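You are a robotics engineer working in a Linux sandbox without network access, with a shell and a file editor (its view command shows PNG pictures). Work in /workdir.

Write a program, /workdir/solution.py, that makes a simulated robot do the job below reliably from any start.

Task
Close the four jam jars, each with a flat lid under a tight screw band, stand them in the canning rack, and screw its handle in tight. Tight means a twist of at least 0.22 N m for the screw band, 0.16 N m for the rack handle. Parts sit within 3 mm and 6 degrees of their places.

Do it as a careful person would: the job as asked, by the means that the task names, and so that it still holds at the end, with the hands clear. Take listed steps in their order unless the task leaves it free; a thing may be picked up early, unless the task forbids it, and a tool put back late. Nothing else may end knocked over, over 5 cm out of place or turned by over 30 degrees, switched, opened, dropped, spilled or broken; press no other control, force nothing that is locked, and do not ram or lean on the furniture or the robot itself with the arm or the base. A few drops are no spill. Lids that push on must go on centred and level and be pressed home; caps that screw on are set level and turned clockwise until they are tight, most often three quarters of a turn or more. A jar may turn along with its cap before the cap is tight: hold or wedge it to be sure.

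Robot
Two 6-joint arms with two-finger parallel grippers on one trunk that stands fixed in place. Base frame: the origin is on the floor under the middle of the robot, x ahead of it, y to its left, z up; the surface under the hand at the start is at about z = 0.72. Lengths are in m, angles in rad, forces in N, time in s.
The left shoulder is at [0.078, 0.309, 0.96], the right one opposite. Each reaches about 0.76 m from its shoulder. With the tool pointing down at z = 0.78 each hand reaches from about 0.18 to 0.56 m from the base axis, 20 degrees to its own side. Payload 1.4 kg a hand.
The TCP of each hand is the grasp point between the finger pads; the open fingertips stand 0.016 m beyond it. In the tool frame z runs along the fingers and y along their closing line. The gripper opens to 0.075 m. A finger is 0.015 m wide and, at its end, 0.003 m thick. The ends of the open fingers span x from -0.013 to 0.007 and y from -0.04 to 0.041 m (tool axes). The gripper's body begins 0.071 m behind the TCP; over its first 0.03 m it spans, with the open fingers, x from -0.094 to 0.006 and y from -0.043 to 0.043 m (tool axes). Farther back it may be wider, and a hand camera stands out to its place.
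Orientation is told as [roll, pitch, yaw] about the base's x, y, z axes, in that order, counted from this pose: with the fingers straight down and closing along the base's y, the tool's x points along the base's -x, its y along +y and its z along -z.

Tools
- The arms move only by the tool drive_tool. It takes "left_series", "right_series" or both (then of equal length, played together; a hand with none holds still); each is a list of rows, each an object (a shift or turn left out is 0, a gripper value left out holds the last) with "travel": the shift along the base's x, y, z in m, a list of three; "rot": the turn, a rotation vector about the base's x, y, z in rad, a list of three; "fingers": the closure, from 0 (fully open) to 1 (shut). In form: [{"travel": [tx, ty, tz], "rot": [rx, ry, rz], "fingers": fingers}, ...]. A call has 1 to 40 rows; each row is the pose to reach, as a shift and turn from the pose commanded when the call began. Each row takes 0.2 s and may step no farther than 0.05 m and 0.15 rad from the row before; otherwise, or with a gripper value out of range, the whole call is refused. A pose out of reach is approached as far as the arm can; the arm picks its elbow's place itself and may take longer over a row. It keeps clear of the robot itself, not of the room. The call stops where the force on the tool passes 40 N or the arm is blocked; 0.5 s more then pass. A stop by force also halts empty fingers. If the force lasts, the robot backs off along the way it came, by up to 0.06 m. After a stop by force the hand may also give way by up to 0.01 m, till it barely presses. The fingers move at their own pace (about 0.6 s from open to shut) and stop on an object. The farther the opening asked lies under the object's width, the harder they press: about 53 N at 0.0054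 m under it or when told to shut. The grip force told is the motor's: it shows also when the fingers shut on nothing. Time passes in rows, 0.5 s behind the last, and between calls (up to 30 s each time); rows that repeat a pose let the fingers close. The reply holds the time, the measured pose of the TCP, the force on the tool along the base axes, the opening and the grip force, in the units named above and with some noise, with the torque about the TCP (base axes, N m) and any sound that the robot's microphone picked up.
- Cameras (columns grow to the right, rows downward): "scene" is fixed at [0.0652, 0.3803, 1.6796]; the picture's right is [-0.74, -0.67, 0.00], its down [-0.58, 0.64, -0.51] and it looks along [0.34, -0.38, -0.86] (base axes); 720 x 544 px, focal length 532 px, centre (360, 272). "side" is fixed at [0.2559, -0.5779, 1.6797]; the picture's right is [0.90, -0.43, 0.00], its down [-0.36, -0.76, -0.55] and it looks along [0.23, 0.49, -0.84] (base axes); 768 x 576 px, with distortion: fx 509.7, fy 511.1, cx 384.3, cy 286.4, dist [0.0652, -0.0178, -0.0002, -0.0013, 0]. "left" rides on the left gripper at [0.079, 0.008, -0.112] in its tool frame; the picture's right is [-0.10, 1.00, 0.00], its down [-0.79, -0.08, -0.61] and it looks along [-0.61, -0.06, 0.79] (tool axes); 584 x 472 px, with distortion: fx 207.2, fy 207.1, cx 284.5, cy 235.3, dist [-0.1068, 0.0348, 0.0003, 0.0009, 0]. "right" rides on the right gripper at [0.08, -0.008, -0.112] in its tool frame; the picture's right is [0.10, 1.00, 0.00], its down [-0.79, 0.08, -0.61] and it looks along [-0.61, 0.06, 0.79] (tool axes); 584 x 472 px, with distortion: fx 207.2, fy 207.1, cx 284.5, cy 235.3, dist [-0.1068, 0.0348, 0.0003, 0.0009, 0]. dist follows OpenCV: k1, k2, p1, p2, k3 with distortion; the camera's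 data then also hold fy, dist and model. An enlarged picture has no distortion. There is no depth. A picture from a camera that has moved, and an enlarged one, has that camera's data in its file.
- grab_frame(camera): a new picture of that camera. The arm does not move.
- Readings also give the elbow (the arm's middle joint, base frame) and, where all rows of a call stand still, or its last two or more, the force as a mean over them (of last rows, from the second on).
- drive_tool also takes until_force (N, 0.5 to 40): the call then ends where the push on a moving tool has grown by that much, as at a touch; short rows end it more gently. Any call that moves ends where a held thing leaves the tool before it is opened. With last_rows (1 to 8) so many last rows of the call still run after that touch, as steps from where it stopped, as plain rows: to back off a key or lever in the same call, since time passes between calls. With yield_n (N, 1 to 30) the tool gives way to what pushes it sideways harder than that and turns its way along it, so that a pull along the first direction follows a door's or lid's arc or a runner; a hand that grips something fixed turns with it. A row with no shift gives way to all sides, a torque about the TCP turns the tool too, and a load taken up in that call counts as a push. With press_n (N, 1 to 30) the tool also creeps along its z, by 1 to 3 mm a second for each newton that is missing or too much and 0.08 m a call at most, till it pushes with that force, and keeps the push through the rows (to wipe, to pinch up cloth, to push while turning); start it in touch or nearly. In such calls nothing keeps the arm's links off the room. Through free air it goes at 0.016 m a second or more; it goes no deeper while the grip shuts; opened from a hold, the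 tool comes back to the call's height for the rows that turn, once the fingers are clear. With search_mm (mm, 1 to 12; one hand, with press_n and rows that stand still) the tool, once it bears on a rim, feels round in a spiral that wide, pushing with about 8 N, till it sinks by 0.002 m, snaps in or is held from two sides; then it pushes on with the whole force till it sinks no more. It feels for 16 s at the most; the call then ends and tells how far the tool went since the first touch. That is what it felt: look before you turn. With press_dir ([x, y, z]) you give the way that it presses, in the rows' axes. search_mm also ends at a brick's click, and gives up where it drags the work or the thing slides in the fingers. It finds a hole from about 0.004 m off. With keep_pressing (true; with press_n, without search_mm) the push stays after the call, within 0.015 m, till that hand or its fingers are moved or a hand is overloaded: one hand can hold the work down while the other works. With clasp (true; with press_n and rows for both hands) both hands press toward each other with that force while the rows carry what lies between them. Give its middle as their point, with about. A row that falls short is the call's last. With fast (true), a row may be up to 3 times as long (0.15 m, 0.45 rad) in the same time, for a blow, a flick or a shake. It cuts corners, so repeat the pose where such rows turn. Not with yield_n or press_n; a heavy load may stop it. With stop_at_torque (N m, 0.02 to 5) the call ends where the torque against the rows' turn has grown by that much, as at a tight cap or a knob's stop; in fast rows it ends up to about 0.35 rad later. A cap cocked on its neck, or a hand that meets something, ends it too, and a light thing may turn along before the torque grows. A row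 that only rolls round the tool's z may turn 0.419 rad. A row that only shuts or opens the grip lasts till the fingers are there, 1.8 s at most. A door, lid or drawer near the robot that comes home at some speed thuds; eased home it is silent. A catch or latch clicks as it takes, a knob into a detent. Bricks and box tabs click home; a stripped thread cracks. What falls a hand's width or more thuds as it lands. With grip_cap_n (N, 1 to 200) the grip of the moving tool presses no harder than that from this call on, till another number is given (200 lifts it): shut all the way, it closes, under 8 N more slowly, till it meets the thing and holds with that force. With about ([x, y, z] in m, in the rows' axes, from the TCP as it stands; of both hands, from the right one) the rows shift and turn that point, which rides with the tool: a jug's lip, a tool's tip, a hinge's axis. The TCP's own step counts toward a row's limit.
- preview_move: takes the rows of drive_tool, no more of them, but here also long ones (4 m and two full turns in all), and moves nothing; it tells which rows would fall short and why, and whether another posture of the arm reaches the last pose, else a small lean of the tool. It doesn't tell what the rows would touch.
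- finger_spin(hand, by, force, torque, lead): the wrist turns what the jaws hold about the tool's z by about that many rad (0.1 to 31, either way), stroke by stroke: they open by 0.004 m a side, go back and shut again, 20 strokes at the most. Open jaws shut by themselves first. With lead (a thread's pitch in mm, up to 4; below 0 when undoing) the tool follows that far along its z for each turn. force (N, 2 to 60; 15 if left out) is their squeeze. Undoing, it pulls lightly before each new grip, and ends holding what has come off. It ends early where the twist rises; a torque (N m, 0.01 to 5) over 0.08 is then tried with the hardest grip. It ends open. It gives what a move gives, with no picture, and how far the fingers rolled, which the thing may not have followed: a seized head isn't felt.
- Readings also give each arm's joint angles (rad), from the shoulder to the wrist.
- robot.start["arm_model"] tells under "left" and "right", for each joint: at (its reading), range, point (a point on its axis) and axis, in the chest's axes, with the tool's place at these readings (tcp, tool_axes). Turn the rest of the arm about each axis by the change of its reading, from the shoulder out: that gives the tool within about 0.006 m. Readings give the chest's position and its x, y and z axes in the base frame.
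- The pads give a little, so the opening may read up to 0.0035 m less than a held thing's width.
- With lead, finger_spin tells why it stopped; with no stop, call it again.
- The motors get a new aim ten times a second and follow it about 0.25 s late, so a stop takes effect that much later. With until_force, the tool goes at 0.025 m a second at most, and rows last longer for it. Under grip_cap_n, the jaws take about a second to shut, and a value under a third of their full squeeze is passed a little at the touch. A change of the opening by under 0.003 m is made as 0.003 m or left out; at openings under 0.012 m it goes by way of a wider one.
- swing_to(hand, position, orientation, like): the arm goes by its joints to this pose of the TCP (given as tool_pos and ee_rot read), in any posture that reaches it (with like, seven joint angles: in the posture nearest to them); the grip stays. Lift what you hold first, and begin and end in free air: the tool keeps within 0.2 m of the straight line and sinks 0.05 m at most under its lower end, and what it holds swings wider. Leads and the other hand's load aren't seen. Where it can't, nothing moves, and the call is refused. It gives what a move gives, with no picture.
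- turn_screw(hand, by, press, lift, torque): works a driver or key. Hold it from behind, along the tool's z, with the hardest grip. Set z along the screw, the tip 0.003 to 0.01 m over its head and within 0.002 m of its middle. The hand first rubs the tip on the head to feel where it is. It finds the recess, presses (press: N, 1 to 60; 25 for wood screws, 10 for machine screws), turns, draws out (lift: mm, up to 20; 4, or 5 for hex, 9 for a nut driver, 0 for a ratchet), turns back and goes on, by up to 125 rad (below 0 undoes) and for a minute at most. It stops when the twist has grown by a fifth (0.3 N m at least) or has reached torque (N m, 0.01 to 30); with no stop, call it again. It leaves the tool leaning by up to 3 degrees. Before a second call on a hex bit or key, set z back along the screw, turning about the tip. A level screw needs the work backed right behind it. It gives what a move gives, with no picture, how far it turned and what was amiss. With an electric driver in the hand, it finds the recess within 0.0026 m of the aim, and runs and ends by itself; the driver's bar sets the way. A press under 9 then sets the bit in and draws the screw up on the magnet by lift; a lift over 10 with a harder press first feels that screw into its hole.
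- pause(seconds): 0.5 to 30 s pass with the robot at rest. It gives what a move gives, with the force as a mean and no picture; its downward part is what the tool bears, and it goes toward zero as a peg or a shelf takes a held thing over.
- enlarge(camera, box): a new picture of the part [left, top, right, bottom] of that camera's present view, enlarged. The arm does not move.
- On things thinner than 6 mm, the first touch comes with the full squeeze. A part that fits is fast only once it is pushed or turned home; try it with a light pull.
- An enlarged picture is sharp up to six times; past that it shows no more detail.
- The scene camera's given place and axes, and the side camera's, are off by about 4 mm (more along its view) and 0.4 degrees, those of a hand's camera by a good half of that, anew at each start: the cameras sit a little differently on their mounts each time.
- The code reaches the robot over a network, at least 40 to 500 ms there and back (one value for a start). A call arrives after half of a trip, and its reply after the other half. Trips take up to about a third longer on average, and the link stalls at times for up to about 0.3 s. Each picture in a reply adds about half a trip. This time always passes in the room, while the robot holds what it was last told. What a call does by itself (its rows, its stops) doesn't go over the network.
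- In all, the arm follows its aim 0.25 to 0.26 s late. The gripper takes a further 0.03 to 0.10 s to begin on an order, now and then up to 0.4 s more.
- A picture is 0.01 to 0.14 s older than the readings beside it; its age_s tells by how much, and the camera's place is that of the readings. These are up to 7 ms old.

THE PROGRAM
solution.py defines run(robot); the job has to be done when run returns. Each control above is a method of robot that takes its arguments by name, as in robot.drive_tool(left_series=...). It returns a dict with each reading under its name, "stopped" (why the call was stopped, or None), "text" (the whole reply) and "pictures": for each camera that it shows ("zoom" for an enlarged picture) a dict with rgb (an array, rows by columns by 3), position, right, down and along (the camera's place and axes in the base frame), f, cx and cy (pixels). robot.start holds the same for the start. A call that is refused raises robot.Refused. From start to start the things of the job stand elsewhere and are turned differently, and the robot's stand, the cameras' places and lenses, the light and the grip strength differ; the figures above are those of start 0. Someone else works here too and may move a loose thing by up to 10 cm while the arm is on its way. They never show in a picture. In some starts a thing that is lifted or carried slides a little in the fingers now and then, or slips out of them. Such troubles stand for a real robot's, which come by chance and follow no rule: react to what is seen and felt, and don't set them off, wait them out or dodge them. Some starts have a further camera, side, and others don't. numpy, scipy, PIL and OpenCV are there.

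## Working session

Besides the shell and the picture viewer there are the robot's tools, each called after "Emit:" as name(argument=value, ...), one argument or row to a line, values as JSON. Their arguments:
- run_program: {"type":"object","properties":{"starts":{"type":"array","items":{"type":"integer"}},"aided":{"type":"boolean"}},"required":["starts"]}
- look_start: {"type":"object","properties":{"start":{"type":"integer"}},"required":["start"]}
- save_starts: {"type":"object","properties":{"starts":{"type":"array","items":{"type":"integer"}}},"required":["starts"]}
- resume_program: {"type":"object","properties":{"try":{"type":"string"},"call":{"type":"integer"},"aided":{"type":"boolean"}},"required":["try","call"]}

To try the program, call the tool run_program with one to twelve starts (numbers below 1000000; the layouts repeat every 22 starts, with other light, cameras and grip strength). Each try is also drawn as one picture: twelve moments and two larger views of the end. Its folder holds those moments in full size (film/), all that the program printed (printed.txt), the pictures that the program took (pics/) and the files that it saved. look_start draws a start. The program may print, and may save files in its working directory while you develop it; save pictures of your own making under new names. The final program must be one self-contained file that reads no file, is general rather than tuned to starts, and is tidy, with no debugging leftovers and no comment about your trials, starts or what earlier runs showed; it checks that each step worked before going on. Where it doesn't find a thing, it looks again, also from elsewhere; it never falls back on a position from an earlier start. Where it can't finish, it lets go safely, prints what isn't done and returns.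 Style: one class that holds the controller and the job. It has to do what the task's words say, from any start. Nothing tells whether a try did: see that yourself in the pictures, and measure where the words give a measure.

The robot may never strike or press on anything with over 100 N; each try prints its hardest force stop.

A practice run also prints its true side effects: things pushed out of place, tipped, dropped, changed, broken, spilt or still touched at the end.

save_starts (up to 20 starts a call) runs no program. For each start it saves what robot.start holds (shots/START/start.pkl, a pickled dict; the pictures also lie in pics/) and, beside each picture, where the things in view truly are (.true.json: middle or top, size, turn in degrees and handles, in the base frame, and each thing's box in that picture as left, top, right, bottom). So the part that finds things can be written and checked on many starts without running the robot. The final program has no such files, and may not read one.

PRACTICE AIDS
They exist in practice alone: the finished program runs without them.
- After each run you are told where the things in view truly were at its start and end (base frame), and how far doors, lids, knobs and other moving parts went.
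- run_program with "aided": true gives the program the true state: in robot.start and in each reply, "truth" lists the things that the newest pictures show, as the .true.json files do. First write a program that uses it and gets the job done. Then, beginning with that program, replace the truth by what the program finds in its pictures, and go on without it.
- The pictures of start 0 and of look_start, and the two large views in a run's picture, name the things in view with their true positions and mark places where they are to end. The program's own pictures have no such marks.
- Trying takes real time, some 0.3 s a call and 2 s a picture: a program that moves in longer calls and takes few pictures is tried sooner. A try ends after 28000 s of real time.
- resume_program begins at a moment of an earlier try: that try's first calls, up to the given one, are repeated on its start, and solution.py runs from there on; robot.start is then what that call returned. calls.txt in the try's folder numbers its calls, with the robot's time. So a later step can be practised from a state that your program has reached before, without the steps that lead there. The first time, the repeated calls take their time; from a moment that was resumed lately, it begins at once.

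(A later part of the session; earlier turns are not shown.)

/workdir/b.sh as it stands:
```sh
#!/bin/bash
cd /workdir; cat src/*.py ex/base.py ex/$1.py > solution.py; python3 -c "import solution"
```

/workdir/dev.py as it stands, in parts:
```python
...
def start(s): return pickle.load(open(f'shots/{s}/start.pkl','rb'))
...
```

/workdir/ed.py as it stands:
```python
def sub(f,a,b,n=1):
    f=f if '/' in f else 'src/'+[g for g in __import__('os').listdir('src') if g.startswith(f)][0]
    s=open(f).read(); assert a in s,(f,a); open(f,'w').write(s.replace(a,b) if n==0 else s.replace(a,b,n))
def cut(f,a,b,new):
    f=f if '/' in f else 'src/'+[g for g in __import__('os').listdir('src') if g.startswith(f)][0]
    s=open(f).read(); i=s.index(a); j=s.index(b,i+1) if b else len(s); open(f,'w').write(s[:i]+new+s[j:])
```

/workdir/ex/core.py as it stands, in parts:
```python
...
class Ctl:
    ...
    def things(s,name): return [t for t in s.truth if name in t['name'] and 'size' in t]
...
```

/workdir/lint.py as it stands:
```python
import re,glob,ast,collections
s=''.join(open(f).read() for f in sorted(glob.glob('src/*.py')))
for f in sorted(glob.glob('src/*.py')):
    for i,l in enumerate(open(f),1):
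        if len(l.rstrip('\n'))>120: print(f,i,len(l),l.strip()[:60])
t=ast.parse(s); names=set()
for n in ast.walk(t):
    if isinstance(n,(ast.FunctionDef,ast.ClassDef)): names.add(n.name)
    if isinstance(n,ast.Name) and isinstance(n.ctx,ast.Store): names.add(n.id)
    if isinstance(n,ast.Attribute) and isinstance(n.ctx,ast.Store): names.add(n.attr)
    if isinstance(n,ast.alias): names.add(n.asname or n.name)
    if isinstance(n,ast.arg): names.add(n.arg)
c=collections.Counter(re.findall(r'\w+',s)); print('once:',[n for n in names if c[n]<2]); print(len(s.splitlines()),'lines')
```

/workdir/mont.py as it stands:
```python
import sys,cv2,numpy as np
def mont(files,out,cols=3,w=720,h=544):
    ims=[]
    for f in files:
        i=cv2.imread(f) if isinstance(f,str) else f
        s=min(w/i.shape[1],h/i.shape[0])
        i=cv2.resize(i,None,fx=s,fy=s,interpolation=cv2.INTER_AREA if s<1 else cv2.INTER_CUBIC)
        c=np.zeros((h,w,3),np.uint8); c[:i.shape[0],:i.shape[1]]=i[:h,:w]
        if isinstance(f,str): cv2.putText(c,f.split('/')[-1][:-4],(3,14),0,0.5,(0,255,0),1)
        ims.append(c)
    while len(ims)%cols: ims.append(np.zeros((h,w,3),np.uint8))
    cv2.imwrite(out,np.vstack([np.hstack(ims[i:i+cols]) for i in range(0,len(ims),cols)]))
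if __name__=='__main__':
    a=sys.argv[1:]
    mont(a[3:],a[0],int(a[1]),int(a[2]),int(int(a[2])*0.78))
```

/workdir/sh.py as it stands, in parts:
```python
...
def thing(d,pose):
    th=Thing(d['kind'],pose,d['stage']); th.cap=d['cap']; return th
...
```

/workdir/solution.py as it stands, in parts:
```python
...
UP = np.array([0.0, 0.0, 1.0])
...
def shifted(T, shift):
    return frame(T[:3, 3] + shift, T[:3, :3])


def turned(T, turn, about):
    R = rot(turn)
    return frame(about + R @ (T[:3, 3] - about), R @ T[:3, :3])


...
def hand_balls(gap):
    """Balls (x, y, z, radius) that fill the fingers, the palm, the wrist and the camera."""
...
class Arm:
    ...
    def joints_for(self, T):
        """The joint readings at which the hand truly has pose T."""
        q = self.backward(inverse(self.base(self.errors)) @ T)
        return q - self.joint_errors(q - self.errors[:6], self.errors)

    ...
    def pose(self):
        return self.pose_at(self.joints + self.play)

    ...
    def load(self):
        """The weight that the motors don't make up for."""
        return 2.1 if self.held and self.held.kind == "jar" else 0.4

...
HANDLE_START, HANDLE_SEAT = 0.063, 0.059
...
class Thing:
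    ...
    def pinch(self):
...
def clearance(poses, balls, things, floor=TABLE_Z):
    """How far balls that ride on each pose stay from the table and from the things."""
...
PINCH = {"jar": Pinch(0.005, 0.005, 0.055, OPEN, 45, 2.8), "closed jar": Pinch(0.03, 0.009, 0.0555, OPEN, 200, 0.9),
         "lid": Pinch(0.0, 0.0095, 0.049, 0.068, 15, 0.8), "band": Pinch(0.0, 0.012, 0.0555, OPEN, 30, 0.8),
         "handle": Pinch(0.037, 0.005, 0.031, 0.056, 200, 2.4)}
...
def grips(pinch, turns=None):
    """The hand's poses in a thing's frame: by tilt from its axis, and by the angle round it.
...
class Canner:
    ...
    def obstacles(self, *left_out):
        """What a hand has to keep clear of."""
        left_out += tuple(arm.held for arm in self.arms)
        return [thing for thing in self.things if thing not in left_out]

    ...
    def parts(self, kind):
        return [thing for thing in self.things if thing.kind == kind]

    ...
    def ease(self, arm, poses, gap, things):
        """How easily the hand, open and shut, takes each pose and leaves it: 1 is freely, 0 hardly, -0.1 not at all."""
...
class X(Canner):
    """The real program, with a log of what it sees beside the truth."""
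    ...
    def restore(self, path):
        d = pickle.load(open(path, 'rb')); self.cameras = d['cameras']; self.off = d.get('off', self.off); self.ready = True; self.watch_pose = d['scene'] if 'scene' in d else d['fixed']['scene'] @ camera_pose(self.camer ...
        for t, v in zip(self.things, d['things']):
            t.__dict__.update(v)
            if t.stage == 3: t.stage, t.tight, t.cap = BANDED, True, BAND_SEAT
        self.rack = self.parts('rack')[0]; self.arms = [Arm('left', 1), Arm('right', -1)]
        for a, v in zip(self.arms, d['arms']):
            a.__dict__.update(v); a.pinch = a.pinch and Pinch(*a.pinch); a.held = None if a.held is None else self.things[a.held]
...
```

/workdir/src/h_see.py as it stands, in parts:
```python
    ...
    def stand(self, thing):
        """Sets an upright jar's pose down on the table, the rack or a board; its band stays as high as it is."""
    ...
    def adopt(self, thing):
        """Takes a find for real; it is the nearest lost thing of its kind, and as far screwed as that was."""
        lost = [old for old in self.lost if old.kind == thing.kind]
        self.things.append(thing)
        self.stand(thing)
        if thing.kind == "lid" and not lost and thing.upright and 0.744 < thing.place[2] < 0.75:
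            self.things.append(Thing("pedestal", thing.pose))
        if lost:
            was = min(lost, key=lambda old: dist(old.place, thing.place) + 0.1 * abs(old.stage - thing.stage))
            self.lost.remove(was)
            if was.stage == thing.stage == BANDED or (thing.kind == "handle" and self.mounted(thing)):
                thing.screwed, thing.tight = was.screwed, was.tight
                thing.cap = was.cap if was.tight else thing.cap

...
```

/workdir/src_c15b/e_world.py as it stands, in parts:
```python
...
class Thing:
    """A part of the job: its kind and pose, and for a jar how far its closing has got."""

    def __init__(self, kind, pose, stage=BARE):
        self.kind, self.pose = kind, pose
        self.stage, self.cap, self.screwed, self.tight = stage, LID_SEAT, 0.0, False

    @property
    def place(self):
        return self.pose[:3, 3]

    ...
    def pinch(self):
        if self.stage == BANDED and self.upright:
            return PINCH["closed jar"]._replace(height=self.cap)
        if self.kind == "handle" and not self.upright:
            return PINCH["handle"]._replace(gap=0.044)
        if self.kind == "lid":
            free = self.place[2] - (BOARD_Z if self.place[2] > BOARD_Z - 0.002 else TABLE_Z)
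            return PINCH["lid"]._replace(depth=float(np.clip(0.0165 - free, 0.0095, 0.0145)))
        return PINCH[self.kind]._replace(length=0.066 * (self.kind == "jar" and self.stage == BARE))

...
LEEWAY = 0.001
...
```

```bash
cd /workdir && export OMP_NUM_THREADS=1 && grep -B3 "mock [13] " /tmp/m1.txt | cut -c1-200; ls -d runs/0{28,32,33,35,38,39}_start{91,135,157,179,201,223} 2>/dev/null; grep -h "handle" runs/038_start201/log.txt runs/035_start179/log.txt runs/033_start157/log.txt 2>/dev/null | grep -v "0.78\|rack" | cut -c1-150 | head -20; ls runs/040_start245/pics | grep png | sort -n | awk -F_ '$1>815 && $1<900' | tr '\n' ' '; sed -n 686,735p runs/040_start245/calls.txt | tr '\n' ';'
```

```text
r [(167, 32, '56/43'), (90, 34, '62/46')] stroke 20 == mock 0 [] calls 526 clock 1198 cpu 12
r [(168, 32, '57/42'), (104, 33, '64/44')] stroke 20 == mock 1 [] calls 494 clock 1132 cpu 10
r [(101, 34, '62/43'), (173, 34, '55/41')] stroke 20 == mock 2 [] calls 524 clock 1197 cpu 14
r [(88, 32, '63/40'), (173, 33, '58/41')] stroke 20 == mock 3 [] calls 499 clock 1142 cpu 11
runs/032_start135
runs/039_start223
822_zoom.png 823_zoom.png 824_zoom.png 825_zoom.png 828_zoom.png 829_zoom.png 832_zoom.png 833_zoom.png 863_zoom.png 887_zoom.png 686 1751.2 s drive_tool;687 1754.2 s drive_tool;688 1755.9 s drive_tool;689 1758.8 s drive_tool;690 1759.2 s enlarge;691 1764.3 s pause;692 1765.8 s drive_tool;693 1768.5 s drive_tool;694 1769.9 s pause;695 1775.7 s drive_tool;696 1778.5 s drive_tool;697 1779.6 s swing_to;698 1780.1 s enlarge;699 1780.7 s enlarge;700 1781.4 s enlarge;701 1785.7 s drive_tool;702 1786.8 s swing_to;703 1787.2 s enlarge;704 1791.7 s drive_tool;705 1792.8 s swing_to;706 1793.2 s enlarge;707 1797.2 s drive_tool;708 1798.3 s swing_to;709 1810.8 s pause;710 1812.2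 s pause;711 1812.6 s enlarge;712 1813.3 s enlarge;713 1813.9 s enlarge;714 1818.3 s drive_tool;715 1819.4 s swing_to;716 1819.9 s enlarge;717 1824.8 s drive_tool;718 1825.9 s swing_to;719 1826.4 s enlarge;720 1832.6 s drive_tool;721 1833.7 s swing_to;722 1847.9 s drive_tool;723 1849.0 s swing_to;724 1849.4 s enlarge;725 1852.6 s drive_tool;726 1855.0 s drive_tool;727 1857.3 s drive_tool;728 1859.7 s drive_tool;729 1862.0 s drive_tool;730 1864.5 s drive_tool;731 1867.0 s drive_tool;732 1869.3 s drive_tool;733 1871.7 s drive_tool;734 1874.1 s drive_tool;735 1876.4 s drive_tool;
```

```bash
cd /workdir && export OMP_NUM_THREADS=1 && cat > t106.py <<'E'
import numpy as np, pickle, sys, glob, os
from solution import *
import solution as S
class R: start = pickle.load(open('shots/0/start.pkl', 'rb')); Refused = Exception
os.chdir('/tmp'); x = X(R()); os.chdir('/workdir'); x.restore(sorted(glob.glob('runs/039_start223/ck_0*.pkl'))[0])
h = x.parts('handle')[0]; print(h.place, h.axis, [(b.place, b.pose[:3, 0]) for b in x.parts('board')])
x.things = [t for t in x.things if t.kind in ('board', 'rack', 'pedestal', 'handle')]; P = h.pose; rng = np.random.default_rng(0)
poses = [turned(shifted(P, rng.normal(0, .003, 3)*[1, 1, .4]), rng.normal(0, .05, 3), P[:3, 3]) for _ in range(30)]
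seat = shifted(x.rack.pose, HANDLE_START*UP)
for depth in (.005, .008):
    S.PINCH['handle'] = S.PINCH['handle']._replace(depth=depth); out = []
    for lw in (.001, .002, .003, .004, .005):
        x.leeway = lw; ok = 0
        for h.pose in poses:
            ok += x.ease(x.arms[1], h.pose @ grips(h.pinch), h.pinch.gap, x.obstacles(h)).max() > 0
        out.append(int(ok))
    h.pose = P; H = h.pose @ grips(h.pinch).reshape(-1, 4, 4); x.leeway = .003; e = x.ease(x.arms[1], H, h.pinch.gap, x.obstacles(h)); b = H[e.argmax()]
    print(depth, out, e.max().round(2), x.arms[1].joints_for(b).round(2), 'roll', np.degrees(np.arcsin(b[2, 1])).round(), clearance(b[None], hand_balls(.044), x.obstacles(h)))
E
python3 t106.py; P=runs/040_start245/pics; python3 mont.py v/a.png 3 520 $P/828_zoom.png $P/829_zoom.png $P/832_zoom.png $P/833_zoom.png $(ls $P/*_zoom.png | awk -F/ '{split($NF,a,"_"); if(a[1]+0>840 && a[1]+0<890) print}' | head -2)
```

```text
[ 0.47333125 -0.46719821  0.74087566] [ 0.67355165 -0.72648424 -0.13619409] [(array([0.56455846, 0.21917957, 0.72789021]), array([9.99957172e-01, 9.25493279e-03, 5.97712687e-06])), (array([ 0.56464084, -0.34115265,  0.72781978]), array([9.99999009e-01, 1.40805391e-03, 3.16656739e-06]))]
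0.005 [11, 17, 23, 28, 28] 0.13 [-0.45  0.85  1.65  0.22  1.58  0.45] roll 12.0 [-0.00170369]
0.008 [26, 28, 29, 30, 30] 0.28 [-0.39  0.75  1.99 -0.28  1.74  0.49] roll 12.0 [-0.00021841]
```

View /workdir/v/a.png

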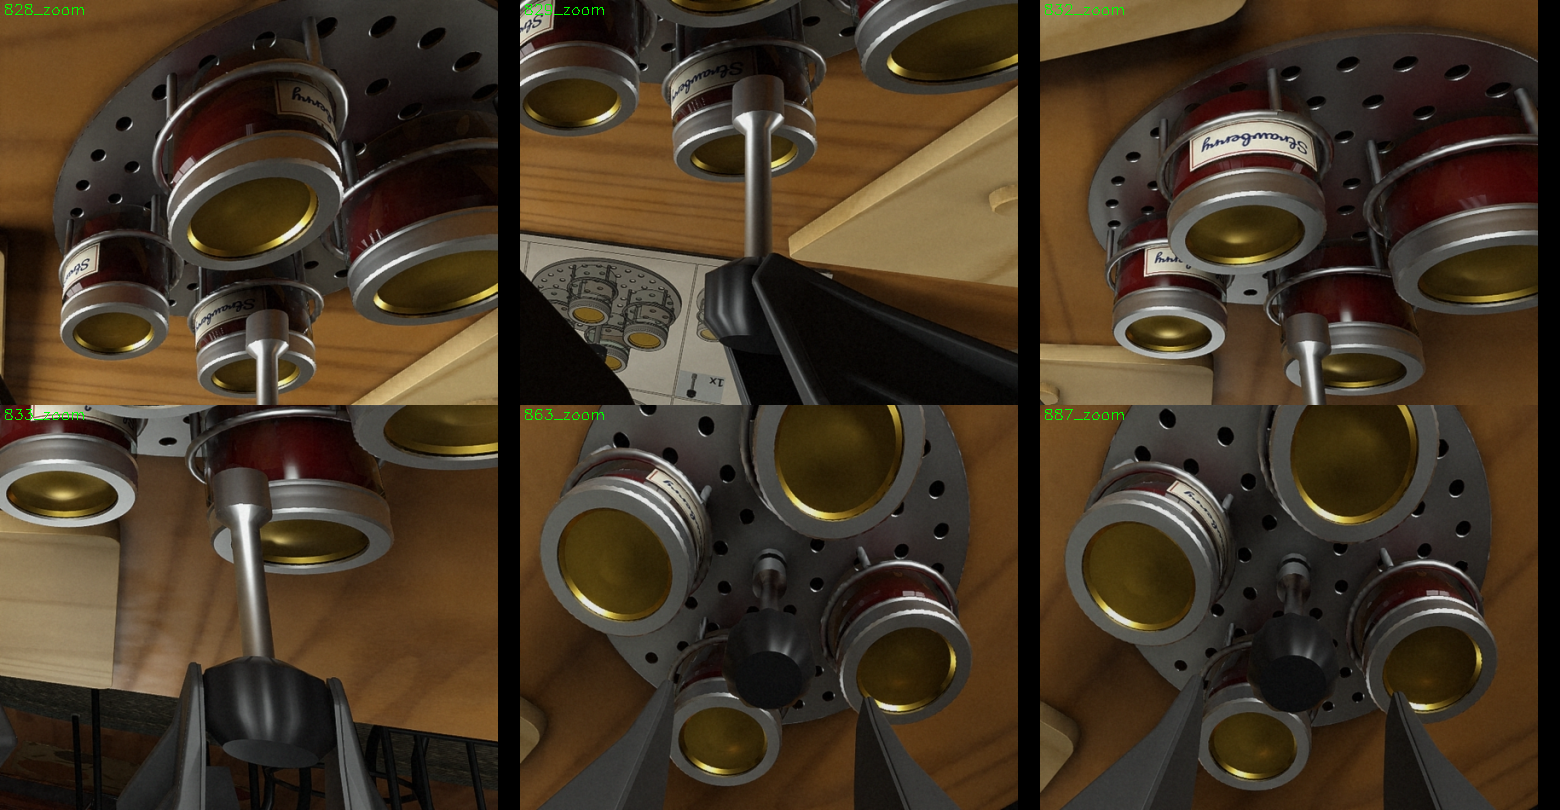

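```bash
cd /workdir && export OMP_NUM_THREADS=1 && python3 - <<'E'
from ed import *
sub('e_w','''    """A part of the job: its kind and pose, and for a jar how far its closing has got."""
''','''    """A part of the job: its kind and pose, how far its closing has got, and how much shallower it is to be held."""
''')
sub('e_w','''        self.kind, self.pose = kind, pose
''','''        self.kind, self.pose, self.shallow = kind, pose, 0.0
''')
sub('e_w','''PINCH["handle"]._replace(gap=0.044)''','''PINCH["handle"]._replace(gap=0.044, depth=PINCH["handle"].depth + self.shallow)''')
sub('h_s','''        self.things.append(thing)
        self.stand(thing)
        if thing.kind == "lid" and not lost''','''        self.things.append(thing)
        self.stand(thing)
        thing.shallow = self.leeway - LEEWAY
        if thing.kind == "lid" and not lost''')
E
python3 lint.py; ./b.sh go; timeout 300 python3 mock.py 1 3 2>&1 | sed 's/.*== mock/mock/'; grep -n "leeway\|LEEWAY" src/*.py
```

```text
once: []
2082 lines
mock 1 [] calls 494 clock 1132 cpu 8
mock 3 [] calls 499 clock 1142 cpu 9
src/e_world.py:244:LEEWAY = 0.001
src/f_ctl.py:28:        self.random, self.troubles, self.leeway = np.random.default_rng(0), 0, LEEWAY
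src/h_see.py:147:        thing.shallow = self.leeway - LEEWAY
src/i_pick.py:18:            free = clearance(stops[keep], balls, things) + self.leeway
src/j_job.py:270:                    self.troubles, self.leeway = 0, LEEWAY
src/j_job.py:275:                    self.leeway = min(self.leeway + 0.001, 0.004)
```

```bash
cd /workdir && cat src/*.py > solution.py && python3 -c "import solution" && cp solution.py pure_v2.py && cp -r src src_c15c
```

```text
(no output)
```

Emit:
run_program(
  starts=[254,255,256,257,258,259,260,261,262,263,264,265],
)

```text
start 254: the program ran to its end; ended at 2599 s after 1098 calls; force stops 0; side effects: none; picture: runs/042_start254/film.png
truly, at the start (base frame, m): canning rack middle [0.595, -0.113, 0.737], turned -17.0 degrees; strawberry jam jar middle [0.659, 0.081, 0.769], turned 159.0 degrees; flat lid middle [0.558, 0.105, 0.747], turned -90.0 degrees; strawberry jam jar middle [0.699, 0.197, 0.769], turned 10.0 degrees; flat lid middle [0.558, 0.185, 0.747], turned -90.0 degrees; strawberry jam jar middle [0.72, -0.319, 0.759], turned -19.0 degrees; flat lid middle [0.531, -0.346, 0.747], turned -87.0 degrees; strawberry jam jar middle [0.67, -0.459, 0.769], turned -177.0 degrees; flat lid middle [0.535, -0.426, 0.747], turned -87.0 degrees; screw band middle [0.416, 0.065, 0.738], turned -110.0 degrees; screw band middle [0.58, 0.264, 0.743], turned 6.0 degrees; screw band middle [0.355, -0.367, 0.727], turned -132.0 degrees; screw band middle [0.361, -0.465, 0.727], turned -134.0 degrees; rack handle middle [0.472, -0.529, 0.749], turned 111.0 degrees; jam jar board middle [0.54, -0.42, 0.733], turned -87.0 degrees; yellow t-shirt middle [0.571, -0.751, 0.752], its own corners (two of the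 hem, then the upper outer ends) [[0.484, -0.759, 0.722], [0.557, -0.746, 0.721], [0.617, -0.85, 0.721], [0.513, -0.675, 0.721]], the middle of its top edge [0.659, -0.774, 0.722], 21% lying open
truly, at the end (base frame, m): canning rack middle [0.601, -0.111, 0.737], turned -20.0 degrees; strawberry jam jar middle [0.544, -0.135, 0.758], turned 169.0 degrees; flat lid middle [0.544, -0.135, 0.791], turned 2.0 degrees; strawberry jam jar middle [0.626, -0.167, 0.758], turned 42.0 degrees; flat lid middle [0.626, -0.168, 0.791], turned 4.0 degrees; strawberry jam jar middle [0.656, -0.085, 0.758], turned -24.0 degrees; flat lid middle [0.655, -0.085, 0.791], turned 162.0 degrees; strawberry jam jar middle [0.573, -0.055, 0.758], turned -177.0 degrees; flat lid middle [0.573, -0.055, 0.791], turned 20.0 degrees; screw band middle [0.626, -0.167, 0.788], turned -40.0 degrees; screw band middle [0.544, -0.135, 0.788], turned 57.0 degrees; screw band middle [0.656, -0.085, 0.788], turned 40.0 degrees; screw band middle [0.573, -0.055, 0.788], turned -110.0 degrees; rack handle middle [0.601, -0.111, 0.783], turned -128.0 degrees
Trying again: the band isn't where it should be
Trying again: stopped in row 5 (right hand): the held thing left the tool; the commanded pose is now the measured one
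Done.

start 255: the program ran to its end; ended at 2172 s after 983 calls; force stops 0; side effects: none; picture: runs/042_start255/film.png
truly, at the start (base frame, m): canning rack middle [0.461, -0.065, 0.737], turned -11.0 degrees; strawberry jam jar middle [0.639, 0.036, 0.747], turned -171.0 degrees; flat lid middle [0.548, 0.147, 0.747], turned -83.0 degrees; strawberry jam jar middle [0.649, 0.281, 0.769], turned -38.0 degrees; flat lid middle [0.538, 0.227, 0.747], turned -83.0 degrees; strawberry jam jar middle [0.683, -0.319, 0.769], turned 9.0 degrees; flat lid middle [0.543, -0.291, 0.747], turned -95.0 degrees; strawberry jam jar middle [0.652, -0.449, 0.769], turned -9.0 degrees; flat lid middle [0.535, -0.371, 0.747], turned -95.0 degrees; screw band middle [0.39, 0.124, 0.735], turned 87.0 degrees; screw band middle [0.441, 0.307, 0.743], turned -137.0 degrees; screw band middle [0.46, -0.284, 0.743], turned -95.0 degrees; screw band middle [0.371, -0.338, 0.727], turned -46.0 degrees; rack handle middle [0.454, -0.49, 0.743], turned -84.0 degrees; jam jar board middle [0.541, -0.366, 0.733], turned -95.0 degrees; jam jar board middle [0.544, 0.222, 0.732], turned -83.0 degrees
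truly, at the end (base frame, m): canning rack middle [0.461, -0.063, 0.737], turned -14.0 degrees; strawberry jam jar middle [0.428, -0.009, 0.758], turned -11.0 degrees; flat lid middle [0.406, -0.094, 0.791], turned 24.0 degrees; strawberry jam jar middle [0.407, -0.094, 0.758], turned 149.0 degrees; flat lid middle [0.429, -0.009, 0.791], turned 45.0 degrees; strawberry jam jar middle [0.514, -0.033, 0.758], turned 143.0 degrees; flat lid middle [0.514, -0.033, 0.791], turned 139.0 degrees; strawberry jam jar middle [0.492, -0.118, 0.758], turned -93.0 degrees; flat lid middle [0.492, -0.117, 0.791], turned -147.0 degrees; screw band middle [0.428, -0.009, 0.788], turned 11.0 degrees; screw band middle [0.407, -0.094, 0.788], turned 63.0 degrees; screw band middle [0.492, -0.118, 0.788], turned -160.0 degrees; screw band middle [0.514, -0.033, 0.788], turned 34.0 degrees; rack handle middle [0.461, -0.063, 0.783], turned -87.0 degrees
Done.

start 256: the program ran to its end; ended at 2153 s after 999 calls; force stops 0; side effects: none; picture: runs/042_start256/film.png
truly, at the start (base frame, m): canning rack middle [0.44, -0.139, 0.737], turned -93.0 degrees; strawberry jam jar middle [0.669, 0.062, 0.769], turned -37.0 degrees; flat lid middle [0.551, 0.083, 0.747], turned -81.0 degrees; strawberry jam jar middle [0.575, 0.253, 0.769], turned -150.0 degrees; flat lid middle [0.537, 0.162, 0.747], turned -81.0 degrees; strawberry jam jar middle [0.757, -0.405, 0.747], turned 89.0 degrees; flat lid middle [0.558, -0.325, 0.747], turned -90.0 degrees; strawberry jam jar middle [0.648, -0.494, 0.769], turned -108.0 degrees; flat lid middle [0.558, -0.405, 0.747], turned -90.0 degrees; screw band middle [0.43, 0.067, 0.743], turned 9.0 degrees; screw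 band middle [0.425, 0.149, 0.743], turned -139.0 degrees; screw band middle [0.403, -0.322, 0.736], turned -66.0 degrees; screw band middle [0.418, -0.493, 0.741], turned -138.0 degrees; rack handle middle [0.543, -0.515, 0.744], turned -92.0 degrees; jam jar board middle [0.543, 0.158, 0.732], turned -81.0 degrees
truly, at the end (base frame, m): canning rack middle [0.44, -0.141, 0.737], turned -96.0 degrees; strawberry jam jar middle [0.4, -0.091, 0.758], turned 116.0 degrees; flat lid middle [0.391, -0.178, 0.791], turned -84.0 degrees; strawberry jam jar middle [0.39, -0.179, 0.758], turned 66.0 degrees; flat lid middle [0.4, -0.091, 0.791], turned -31.0 degrees; strawberry jam jar middle [0.488, -0.103, 0.758], turned -137.0 degrees; flat lid middle [0.478, -0.19, 0.791], turned -53.0 degrees; strawberry jam jar middle [0.479, -0.189, 0.758], turned -145.0 degrees; flat lid middle [0.487, -0.103, 0.791], turned -152.0 degrees; screw band middle [0.39, -0.179, 0.788], turned 98.0 degrees; screw band middle [0.4, -0.091, 0.788], turned 1.0 degrees; screw band middle [0.488, -0.103, 0.788], turned 15.0 degrees; screw band middle [0.479, -0.189, 0.788], turned -87.0 degrees; rack handle middle [0.44, -0.141, 0.783], turned 95.0 degrees
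Trying again: the lid isn't where it was
Done.

start 257: the program ran to its end; ended at 2364 s after 1048 calls; force stops 0; side effects: none; picture: runs/042_start257/film.png
truly, at the start (base frame, m): canning rack middle [0.541, -0.047, 0.737], turned 0.0 degrees; strawberry jam jar middle [0.707, -0.099, 0.753], turned 178.0 degrees; flat lid middle [0.545, 0.153, 0.747], turned -92.0 degrees; strawberry jam jar middle [0.669, 0.211, 0.769], turned -129.0 degrees; flat lid middle [0.548, 0.233, 0.747], turned -92.0 degrees; strawberry jam jar middle [0.656, -0.272, 0.769], turned -15.0 degrees; flat lid middle [0.553, -0.262, 0.747], turned -85.0 degrees; strawberry jam jar middle [0.66, -0.36, 0.769], turned -111.0 degrees; flat lid middle [0.561, -0.342, 0.747], turned -85.0 degrees; screw band middle [0.441, 0.104, 0.743], turned -81.0 degrees; screw band middle [0.47, 0.261, 0.743], turned -17.0 degrees; screw band middle [0.458, -0.462, 0.743], turned -127.0 degrees; screw band middle [0.469, -0.253, 0.743], turned -137.0 degrees; rack handle middle [0.545, -0.425, 0.749], turned -121.0 degrees; jam jar board middle [0.552, 0.227, 0.732], turned -92.0 degrees; jam jar board middle [0.565, -0.337, 0.733], turned -85.0 degrees
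truly, at the end (base frame, m): canning rack middle [0.539, -0.043, 0.737], turned -13.0 degrees; strawberry jam jar middle [0.591, -0.009, 0.758], turned 66.0 degrees; flat lid middle [0.591, -0.01, 0.791], turned 6.0 degrees; strawberry jam jar middle [0.504, 0.01, 0.758], turned -180.0 degrees; flat lid middle [0.504, 0.01, 0.791], turned 98.0 degrees; strawberry jam jar middle [0.486, -0.078, 0.758], turned -95.0 degrees; flat lid middle [0.574, -0.096, 0.791], turned 43.0 degrees; strawberry jam jar middle [0.574, -0.095, 0.758], turned -86.0 degrees; flat lid middle [0.486, -0.079, 0.791], turned -12.0 degrees; screw band middle [0.504, 0.01, 0.788], turned -150.0 degrees; screw band middle [0.591, -0.009, 0.788], turned 178.0 degrees; screw band middle [0.486, -0.078, 0.788], turned -14.0 degrees; screw band middle [0.574, -0.095, 0.788], turned -41.0 degrees; rack handle middle [0.539, -0.043, 0.783], turned -88.0 degrees
Done.

start 258: the program ran to its end; ended at 2465 s after 1113 calls; force stops 0; side effects: none; picture: runs/042_start258/film.png
truly, at the start (base frame, m): canning rack middle [0.499, -0.012, 0.737], turned -89.0 degrees; strawberry jam jar middle [0.691, 0.02, 0.753], turned -111.0 degrees; flat lid middle [0.538, 0.197, 0.747], turned -93.0 degrees; strawberry jam jar middle [0.664, 0.25, 0.769], turned -46.0 degrees; flat lid middle [0.543, 0.277, 0.747], turned -93.0 degrees; strawberry jam jar middle [0.617, -0.318, 0.769], turned -8.0 degrees; flat lid middle [0.553, -0.247, 0.747], turned -108.0 degrees; strawberry jam jar middle [0.706, -0.419, 0.748], turned 75.0 degrees; flat lid middle [0.529, -0.323, 0.747], turned -108.0 degrees; screw band middle [0.382, 0.154, 0.736], turned -26.0 degrees; screw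 band middle [0.419, 0.32, 0.743], turned -113.0 degrees; screw band middle [0.45, -0.213, 0.743], turned 127.0 degrees; screw band middle [0.445, -0.325, 0.743], turned 175.0 degrees; rack handle middle [0.375, -0.462, 0.733], turned -97.0 degrees; jam jar board middle [0.547, 0.271, 0.732], turned -93.0 degrees; yellow t-shirt middle [0.571, -0.651, 0.752], its own corners (two of the hem, then the upper outer ends) [[0.484, -0.659, 0.722], [0.557, -0.646, 0.721], [0.617, -0.75, 0.721], [0.513, -0.575, 0.721]], the middle of its top edge [0.659, -0.674, 0.722], 21% lying open
truly, at the end (base frame, m): canning rack middle [0.502, -0.01, 0.737], turned -93.0 degrees; strawberry jam jar middle [0.543, -0.056, 0.758], turned 176.0 degrees; flat lid middle [0.547, 0.033, 0.791], turned 38.0 degrees; strawberry jam jar middle [0.547, 0.033, 0.758], turned -132.0 degrees; flat lid middle [0.46, 0.037, 0.791], turned -107.0 degrees; strawberry jam jar middle [0.455, -0.052, 0.758], turned -110.0 degrees; flat lid middle [0.455, -0.053, 0.791], turned 99.0 degrees; strawberry jam jar middle [0.459, 0.037, 0.758], turned -154.0 degrees; flat lid middle [0.543, -0.056, 0.791], turned -80.0 degrees; screw band middle [0.547, 0.033, 0.788], turned -102.0 degrees; screw band middle [0.459, 0.037, 0.788], turned 31.0 degrees; screw band middle [0.455, -0.052, 0.788], turned -171.0 degrees; screw band middle [0.543, -0.056, 0.788], turned 98.0 degrees; rack handle middle [0.502, -0.01, 0.783], turned 50.0 degrees
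Trying again: the jar isn't where it should be
Done.

start 259: the program ran to its end; ended at 2462 s after 1101 calls; force stops 0; side effects: none; picture: runs/042_start259/film.png
truly, at the start (base frame, m): canning rack middle [0.573, -0.058, 0.737], turned -65.0 degrees; strawberry jam jar middle [0.732, 0.141, 0.747], turned 87.0 degrees; flat lid middle [0.54, 0.163, 0.747], turned -91.0 degrees; strawberry jam jar middle [0.443, 0.329, 0.769], turned 39.0 degrees; flat lid middle [0.541, 0.243, 0.747], turned -91.0 degrees; strawberry jam jar middle [0.657, -0.257, 0.769], turned -25.0 degrees; flat lid middle [0.55, -0.268, 0.747], turned -90.0 degrees; strawberry jam jar middle [0.613, -0.533, 0.747], turned 177.0 degrees; flat lid middle [0.55, -0.348, 0.747], turned -90.0 degrees; screw band middle [0.37, 0.086, 0.727], turned -172.0 degrees; screw band middle [0.458, 0.244, 0.743], turned -91.0 degrees; screw band middle [0.393, -0.293, 0.736], turned 172.0 degrees; screw band middle [0.431, -0.375, 0.743], turned 164.0 degrees; rack handle middle [0.536, -0.419, 0.749], turned 101.0 degrees; jam jar board middle [0.555, -0.343, 0.733], turned -90.0 degrees; jam jar board middle [0.546, 0.238, 0.732], turned -91.0 degrees
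truly, at the end (base frame, m): canning rack middle [0.577, -0.054, 0.737], turned -70.0 degrees; strawberry jam jar middle [0.602, 0.003, 0.758], turned -121.0 degrees; flat lid middle [0.602, 0.003, 0.791], turned 25.0 degrees; strawberry jam jar middle [0.52, -0.029, 0.758], turned 148.0 degrees; flat lid middle [0.521, -0.029, 0.791], turned -115.0 degrees; strawberry jam jar middle [0.55, -0.111, 0.758], turned 158.0 degrees; flat lid middle [0.633, -0.079, 0.791], turned 138.0 degrees; strawberry jam jar middle [0.633, -0.079, 0.758], turned 156.0 degrees; flat lid middle [0.55, -0.111, 0.791], turned 138.0 degrees; screw band middle [0.52, -0.029, 0.788], turned 86.0 degrees; screw band middle [0.602, 0.003, 0.788], turned -169.0 degrees; screw band middle [0.55, -0.111, 0.788], turned -85.0 degrees; screw band middle [0.633, -0.079, 0.788], turned 99.0 degrees; rack handle middle [0.577, -0.054, 0.783], turned -116.0 degrees
Trying again: the hand fell short of its pose
Done.

start 260: the program ran to its end; ended at 2090 s after 989 calls; force stops 0; side effects: none; picture: runs/042_start260/film.png
truly, at the start (base frame, m): canning rack middle [0.504, -0.172, 0.737], turned -175.0 degrees; strawberry jam jar middle [0.676, -0.055, 0.753], turned -83.0 degrees; flat lid middle [0.558, 0.055, 0.747], turned -90.0 degrees; strawberry jam jar middle [0.55, 0.225, 0.769], turned 117.0 degrees; flat lid middle [0.558, 0.135, 0.747], turned -90.0 degrees; strawberry jam jar middle [0.682, -0.362, 0.769], turned 8.0 degrees; flat lid middle [0.558, -0.375, 0.747], turned -90.0 degrees; strawberry jam jar middle [0.638, -0.534, 0.769], turned -118.0 degrees; flat lid middle [0.558, -0.455, 0.747], turned -90.0 degrees; screw band middle [0.416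, 0.001, 0.736], turned 142.0 degrees; screw band middle [0.406, 0.149, 0.737], turned -109.0 degrees; screw band middle [0.376, -0.419, 0.727], turned -15.0 degrees; screw band middle [0.438, -0.549, 0.743], turned -54.0 degrees; rack handle middle [0.496, -0.347, 0.749], turned 20.0 degrees; jam jar board middle [0.563, 0.13, 0.732], turned -90.0 degrees
truly, at the end (base frame, m): canning rack middle [0.505, -0.173, 0.737], turned -176.0 degrees; strawberry jam jar middle [0.464, -0.221, 0.758], turned 76.0 degrees; flat lid middle [0.465, -0.221, 0.791], turned 151.0 degrees; strawberry jam jar middle [0.458, -0.133, 0.758], turned -29.0 degrees; flat lid middle [0.458, -0.132, 0.791], turned 41.0 degrees; strawberry jam jar middle [0.552, -0.213, 0.758], turned 93.0 degrees; flat lid middle [0.551, -0.213, 0.791], turned 133.0 degrees; strawberry jam jar middle [0.544, -0.126, 0.758], turned -50.0 degrees; flat lid middle [0.545, -0.125, 0.791], turned -128.0 degrees; screw band middle [0.458, -0.133, 0.788], turned 49.0 degrees; screw band middle [0.464, -0.221, 0.788], turned -118.0 degrees; screw band middle [0.544, -0.126, 0.788], turned -23.0 degrees; screw band middle [0.552, -0.213, 0.788], turned -53.0 degrees; rack handle middle [0.505, -0.173, 0.783], turned -88.0 degrees
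Done.

start 261: the program ran to its end; ended at 2315 s after 1033 calls; force stops 0; side effects: none; picture: runs/042_start261/film.png
truly, at the start (base frame, m): canning rack middle [0.513, -0.06, 0.737], turned -90.0 degrees; strawberry jam jar middle [0.67, -0.004, 0.753], turned 96.0 degrees; flat lid middle [0.526, 0.132, 0.747], turned -97.0 degrees; strawberry jam jar middle [0.616, 0.239, 0.769], turned -23.0 degrees; flat lid middle [0.537, 0.212, 0.747], turned -97.0 degrees; strawberry jam jar middle [0.421, -0.245, 0.769], turned -173.0 degrees; flat lid middle [0.541, -0.265, 0.747], turned -81.0 degrees; strawberry jam jar middle [0.637, -0.364, 0.769], turned -90.0 degrees; flat lid middle [0.554, -0.343, 0.747], turned -81.0 degrees; screw band middle [0.42, 0.094, 0.743], turned 157.0 degrees; screw band middle [0.462, 0.277, 0.743], turned -48.0 degrees; screw band middle [0.474, -0.331, 0.743], turned 102.0 degrees; screw band middle [0.377, -0.335, 0.727], turned -122.0 degrees; rack handle middle [0.553, -0.442, 0.749], turned -24.0 degrees; jam jar board middle [0.541, 0.206, 0.732], turned -97.0 degrees; yellow t-shirt middle [0.571, -0.701, 0.752], its own corners (two of the hem, then the upper outer ends) [[0.484, -0.709, 0.722], [0.557, -0.696, 0.721], [0.617, -0.8, 0.721], [0.513, -0.625, 0.721]], the middle of its top edge [0.659, -0.724, 0.722], 21% lying open
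truly, at the end (base frame, m): canning rack middle [0.515, -0.06, 0.737], turned -90.0 degrees; strawberry jam jar middle [0.471, -0.105, 0.758], turned 102.0 degrees; flat lid middle [0.47, -0.106, 0.791], turned -76.0 degrees; strawberry jam jar middle [0.471, -0.015, 0.758], turned -37.0 degrees; flat lid middle [0.47, -0.016, 0.791], turned 99.0 degrees; strawberry jam jar middle [0.558, -0.017, 0.758], turned 6.0 degrees; flat lid middle [0.559, -0.105, 0.791], turned 111.0 degrees; strawberry jam jar middle [0.559, -0.104, 0.758], turned 22.0 degrees; flat lid middle [0.558, -0.016, 0.791], turned -135.0 degrees; screw band middle [0.471, -0.105, 0.788], turned 113.0 degrees; screw band middle [0.471, -0.015, 0.788], turned -129.0 degrees; screw band middle [0.559, -0.104, 0.788], turned 145.0 degrees; screw band middle [0.558, -0.017, 0.788], turned -64.0 degrees; rack handle middle [0.515, -0.06, 0.783], turned -102.0 degrees
Trying again: the jar isn't where it should be
Trying again: stopped in row 8 (left hand): the held thing left the tool; the commanded pose is now the measured one
Done.

start 262: the program ran to its end; ended at 2331 s after 936 calls; force stops 0; side effects: none; picture: runs/042_start262/film.png
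truly, at the start (base frame, m): canning rack middle [0.485, -0.074, 0.737], turned -162.0 degrees; strawberry jam jar middle [0.7, -0.065, 0.753], turned -96.0 degrees; flat lid middle [0.558, 0.155, 0.747], turned -90.0 degrees; strawberry jam jar middle [0.544, 0.318, 0.769], turned -90.0 degrees; flat lid middle [0.558, 0.235, 0.747], turned -90.0 degrees; strawberry jam jar middle [0.575, -0.265, 0.769], turned 23.0 degrees; flat lid middle [0.481, -0.292, 0.747], turned -83.0 degrees; strawberry jam jar middle [0.581, -0.36, 0.769], turned -43.0 degrees; flat lid middle [0.491, -0.372, 0.747], turned -83.0 degrees; screw band middle [0.41, 0.115, 0.737], turned 31.0 degrees; screw band middle [0.426, 0.235, 0.743], turned -63.0 degrees; screw band middle [0.314, -0.362, 0.727], turned -127.0 degrees; screw band middle [0.42, -0.411, 0.743], turned 99.0 degrees; rack handle middle [0.553, -0.447, 0.749], turned 150.0 degrees; jam jar board middle [0.563, 0.23, 0.732], turned -90.0 degrees; jam jar board middle [0.496, -0.366, 0.733], turned -83.0 degrees
truly, at the end (base frame, m): canning rack middle [0.483, -0.075, 0.737], turned -169.0 degrees; strawberry jam jar middle [0.449, -0.129, 0.758], turned -26.0 degrees; flat lid middle [0.449, -0.129, 0.791], turned 142.0 degrees; strawberry jam jar middle [0.431, -0.04, 0.758], turned -18.0 degrees; flat lid middle [0.431, -0.04, 0.791], turned 101.0 degrees; strawberry jam jar middle [0.516, -0.024, 0.758], turned -118.0 degrees; flat lid middle [0.516, -0.024, 0.791], turned -80.0 degrees; strawberry jam jar middle [0.534, -0.109, 0.758], turned -136.0 degrees; flat lid middle [0.535, -0.109, 0.791], turned -109.0 degrees; screw band middle [0.431, -0.04, 0.788], turned -22.0 degrees; screw band middle [0.449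, -0.129, 0.788], turned -79.0 degrees; screw band middle [0.534, -0.109, 0.788], turned 159.0 degrees; screw band middle [0.516, -0.024, 0.788], turned -6.0 degrees; rack handle middle [0.483, -0.075, 0.783], turned -124.0 degrees
Done.

start 263: the program ran to its end; ended at 3242 s after 1238 calls; force stops 0; side effects: none; picture: runs/042_start263/film.png
truly, at the start (base frame, m): canning rack middle [0.455, -0.117, 0.737], turned 93.0 degrees; strawberry jam jar middle [0.682, -0.006, 0.753], turned -154.0 degrees; flat lid middle [0.558, 0.105, 0.747], turned -90.0 degrees; strawberry jam jar middle [0.575, 0.283, 0.769], turned 10.0 degrees; flat lid middle [0.558, 0.185, 0.747], turned -90.0 degrees; strawberry jam jar middle [0.538, -0.6, 0.747], turned -1.0 degrees; flat lid middle [0.549, -0.334, 0.747], turned -89.0 degrees; strawberry jam jar middle [0.685, -0.405, 0.769], turned 7.0 degrees; flat lid middle [0.551, -0.413, 0.747], turned -89.0 degrees; screw band middle [0.421, 0.061, 0.738], turned -36.0 degrees; screw band middle [0.443, 0.238, 0.743], turned -5.0 degrees; screw band middle [0.466, -0.371, 0.743], turned -128.0 degrees; screw band middle [0.444, -0.465, 0.743], turned -163.0 degrees; rack handle middle [0.57, -0.478, 0.749], turned -80.0 degrees; jam jar board middle [0.563, 0.18, 0.732], turned -90.0 degrees; jam jar board middle [0.556, -0.408, 0.733], turned -89.0 degrees
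truly, at the end (base frame, m): canning rack middle [0.451, -0.12, 0.737], turned 93.0 degrees; strawberry jam jar middle [0.408, -0.167, 0.758], turned -60.0 degrees; flat lid middle [0.408, -0.167, 0.791], turned 147.0 degrees; strawberry jam jar middle [0.404, -0.077, 0.758], turned 93.0 degrees; flat lid middle [0.404, -0.077, 0.791], turned -98.0 degrees; strawberry jam jar middle [0.495, -0.163, 0.758], turned 178.0 degrees; flat lid middle [0.491, -0.074, 0.791], turned 144.0 degrees; strawberry jam jar middle [0.491, -0.075, 0.758], turned 6.0 degrees; flat lid middle [0.495, -0.163, 0.791], turned -118.0 degrees; screw band middle [0.404, -0.077, 0.788], turned 106.0 degrees; screw band middle [0.408, -0.167, 0.788], turned 94.0 degrees; screw band middle [0.495, -0.163, 0.788], turned -9.0 degrees; screw band middle [0.491, -0.075, 0.788], turned 52.0 degrees; rack handle middle [0.451, -0.12, 0.783], turned -114.0 degrees
Trying again: a jar isn't seen
Trying again: a jar isn't seen
Trying again: a jar isn't seen
Trying again: a jar isn't seen
Trying again: stopped in row 15 (right hand): the held thing left the tool; the commanded pose is now the measured one
Done.

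start 264: the program ran to its end; ended at 2092 s after 1002 calls; force stops 0; side effects: none; picture: runs/042_start264/film.png
truly, at the start (base frame, m): canning rack middle [0.492, -0.06, 0.737], turned -177.0 degrees; strawberry jam jar middle [0.679, 0.146, 0.769], turned -15.0 degrees; flat lid middle [0.555, 0.155, 0.747], turned -89.0 degrees; strawberry jam jar middle [0.576, 0.321, 0.769], turned -4.0 degrees; flat lid middle [0.554, 0.235, 0.747], turned -89.0 degrees; strawberry jam jar middle [0.634, -0.426, 0.769], turned -111.0 degrees; flat lid middle [0.577, -0.314, 0.747], turned -106.0 degrees; strawberry jam jar middle [0.475, -0.223, 0.769], turned -42.0 degrees; flat lid middle [0.554, -0.391, 0.747], turned -106.0 degrees; screw band middle [0.459, 0.136, 0.743], turned -18.0 degrees; screw band middle [0.432, 0.314, 0.743], turned 22.0 degrees; screw band middle [0.442, -0.467, 0.743], turned -46.0 degrees; screw band middle [0.432, -0.308, 0.741], turned -45.0 degrees; rack handle middle [0.602, -0.472, 0.749], turned 75.0 degrees; yellow t-shirt middle [0.571, -0.701, 0.752], its own corners (two of the hem, then the upper outer ends) [[0.484, -0.709, 0.722], [0.557, -0.696, 0.721], [0.617, -0.8, 0.721], [0.513, -0.625, 0.721]], the middle of its top edge [0.659, -0.724, 0.722], 21% lying open; jam jar board middle [0.56, -0.388, 0.733], turned -106.0 degrees
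truly, at the end (base frame, m): canning rack middle [0.491, -0.062, 0.737], turned 179.0 degrees; strawberry jam jar middle [0.535, -0.018, 0.758], turned -148.0 degrees; flat lid middle [0.534, -0.017, 0.791], turned -163.0 degrees; strawberry jam jar middle [0.446, -0.017, 0.758], turned -114.0 degrees; flat lid middle [0.446, -0.017, 0.791], turned -94.0 degrees; strawberry jam jar middle [0.533, -0.108, 0.758], turned -98.0 degrees; flat lid middle [0.533, -0.108, 0.791], turned -56.0 degrees; strawberry jam jar middle [0.445, -0.105, 0.758], turned -29.0 degrees; flat lid middle [0.445, -0.105, 0.791], turned -136.0 degrees; screw band middle [0.535, -0.018, 0.788], turned -82.0 degrees; screw band middle [0.446, -0.017, 0.788], turned -165.0 degrees; screw band middle [0.533, -0.108, 0.788], turned -6.0 degrees; screw band middle [0.445, -0.105, 0.788], turned -77.0 degrees; rack handle middle [0.491, -0.062, 0.783], turned -37.0 degrees
Done.

start 265: the program ran to its end; ended at 2607 s after 1182 calls; force stops 0; side effects: none; picture: runs/042_start265/film.png
truly, at the start (base frame, m): canning rack middle [0.499, -0.079, 0.737], turned 5.0 degrees; strawberry jam jar middle [0.686, -0.055, 0.753], turned 7.0 degrees; flat lid middle [0.559, 0.168, 0.747], turned -88.0 degrees; strawberry jam jar middle [0.646, 0.337, 0.769], turned 113.0 degrees; flat lid middle [0.557, 0.248, 0.747], turned -88.0 degrees; strawberry jam jar middle [0.647, -0.29, 0.769], turned -77.0 degrees; flat lid middle [0.557, -0.286, 0.747], turned -92.0 degrees; strawberry jam jar middle [0.644, -0.369, 0.769], turned -52.0 degrees; flat lid middle [0.554, -0.366, 0.747], turned -92.0 degrees; screw band middle [0.445, 0.16, 0.743], turned -16.0 degrees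; screw band middle [0.41, 0.298, 0.739], turned -115.0 degrees; screw band middle [0.404, -0.263, 0.737], turned 129.0 degrees; screw band middle [0.413, -0.386, 0.741], turned 136.0 degrees; rack handle middle [0.654, -0.447, 0.749], turned -117.0 degrees; jam jar board middle [0.562, 0.243, 0.732], turned -88.0 degrees; jam jar board middle [0.559, -0.361, 0.733], turned -92.0 degrees
truly, at the end (base frame, m): canning rack middle [0.501, -0.078, 0.737], turned 5.0 degrees; strawberry jam jar middle [0.46, -0.125, 0.758], turned -125.0 degrees; flat lid middle [0.461, -0.125, 0.791], turned -39.0 degrees; strawberry jam jar middle [0.453, -0.038, 0.758], turned 66.0 degrees; flat lid middle [0.452, -0.038, 0.791], turned -171.0 degrees; strawberry jam jar middle [0.548, -0.12, 0.758], turned -127.0 degrees; flat lid middle [0.549, -0.119, 0.791], turned -22.0 degrees; strawberry jam jar middle [0.541, -0.032, 0.758], turned -143.0 degrees; flat lid middle [0.54, -0.032, 0.791], turned 175.0 degrees; screw band middle [0.453, -0.038, 0.788], turned -102.0 degrees; screw band middle [0.46, -0.125, 0.788], turned 177.0 degrees; screw band middle [0.541, -0.032, 0.788], turned -167.0 degrees; screw band middle [0.548, -0.12, 0.788], turned 20.0 degrees; rack handle middle [0.501, -0.078, 0.783], turned -27.0 degrees
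Trying again: stopped in row 6 (right hand): the held thing left the tool; the commanded pose is now the measured one
Trying again: the jar has slipped
Trying again: the band doesn't go over the jar's neck
Trying again: the band doesn't go over the jar's neck
Trying again: stopped in row 7 (left hand): the held thing left the tool; the commanded pose is now the measured one
Trying again: no handle is within reach
Done.
```

```bash
cd /workdir && cmp solution.py pure_v2.py && echo same && wc -l solution.py && ls runs | tail -15 && ls runs/042_start265
```

```text
same
2082 solution.py
041_start114
041_start242
041_start246
042_start254
042_start255
042_start256
042_start257
042_start258
042_start259
042_start260
042_start261
042_start262
042_start263
042_start264
042_start265
calls.txt
film
film.png
pics
printed.txt
solution.py
```

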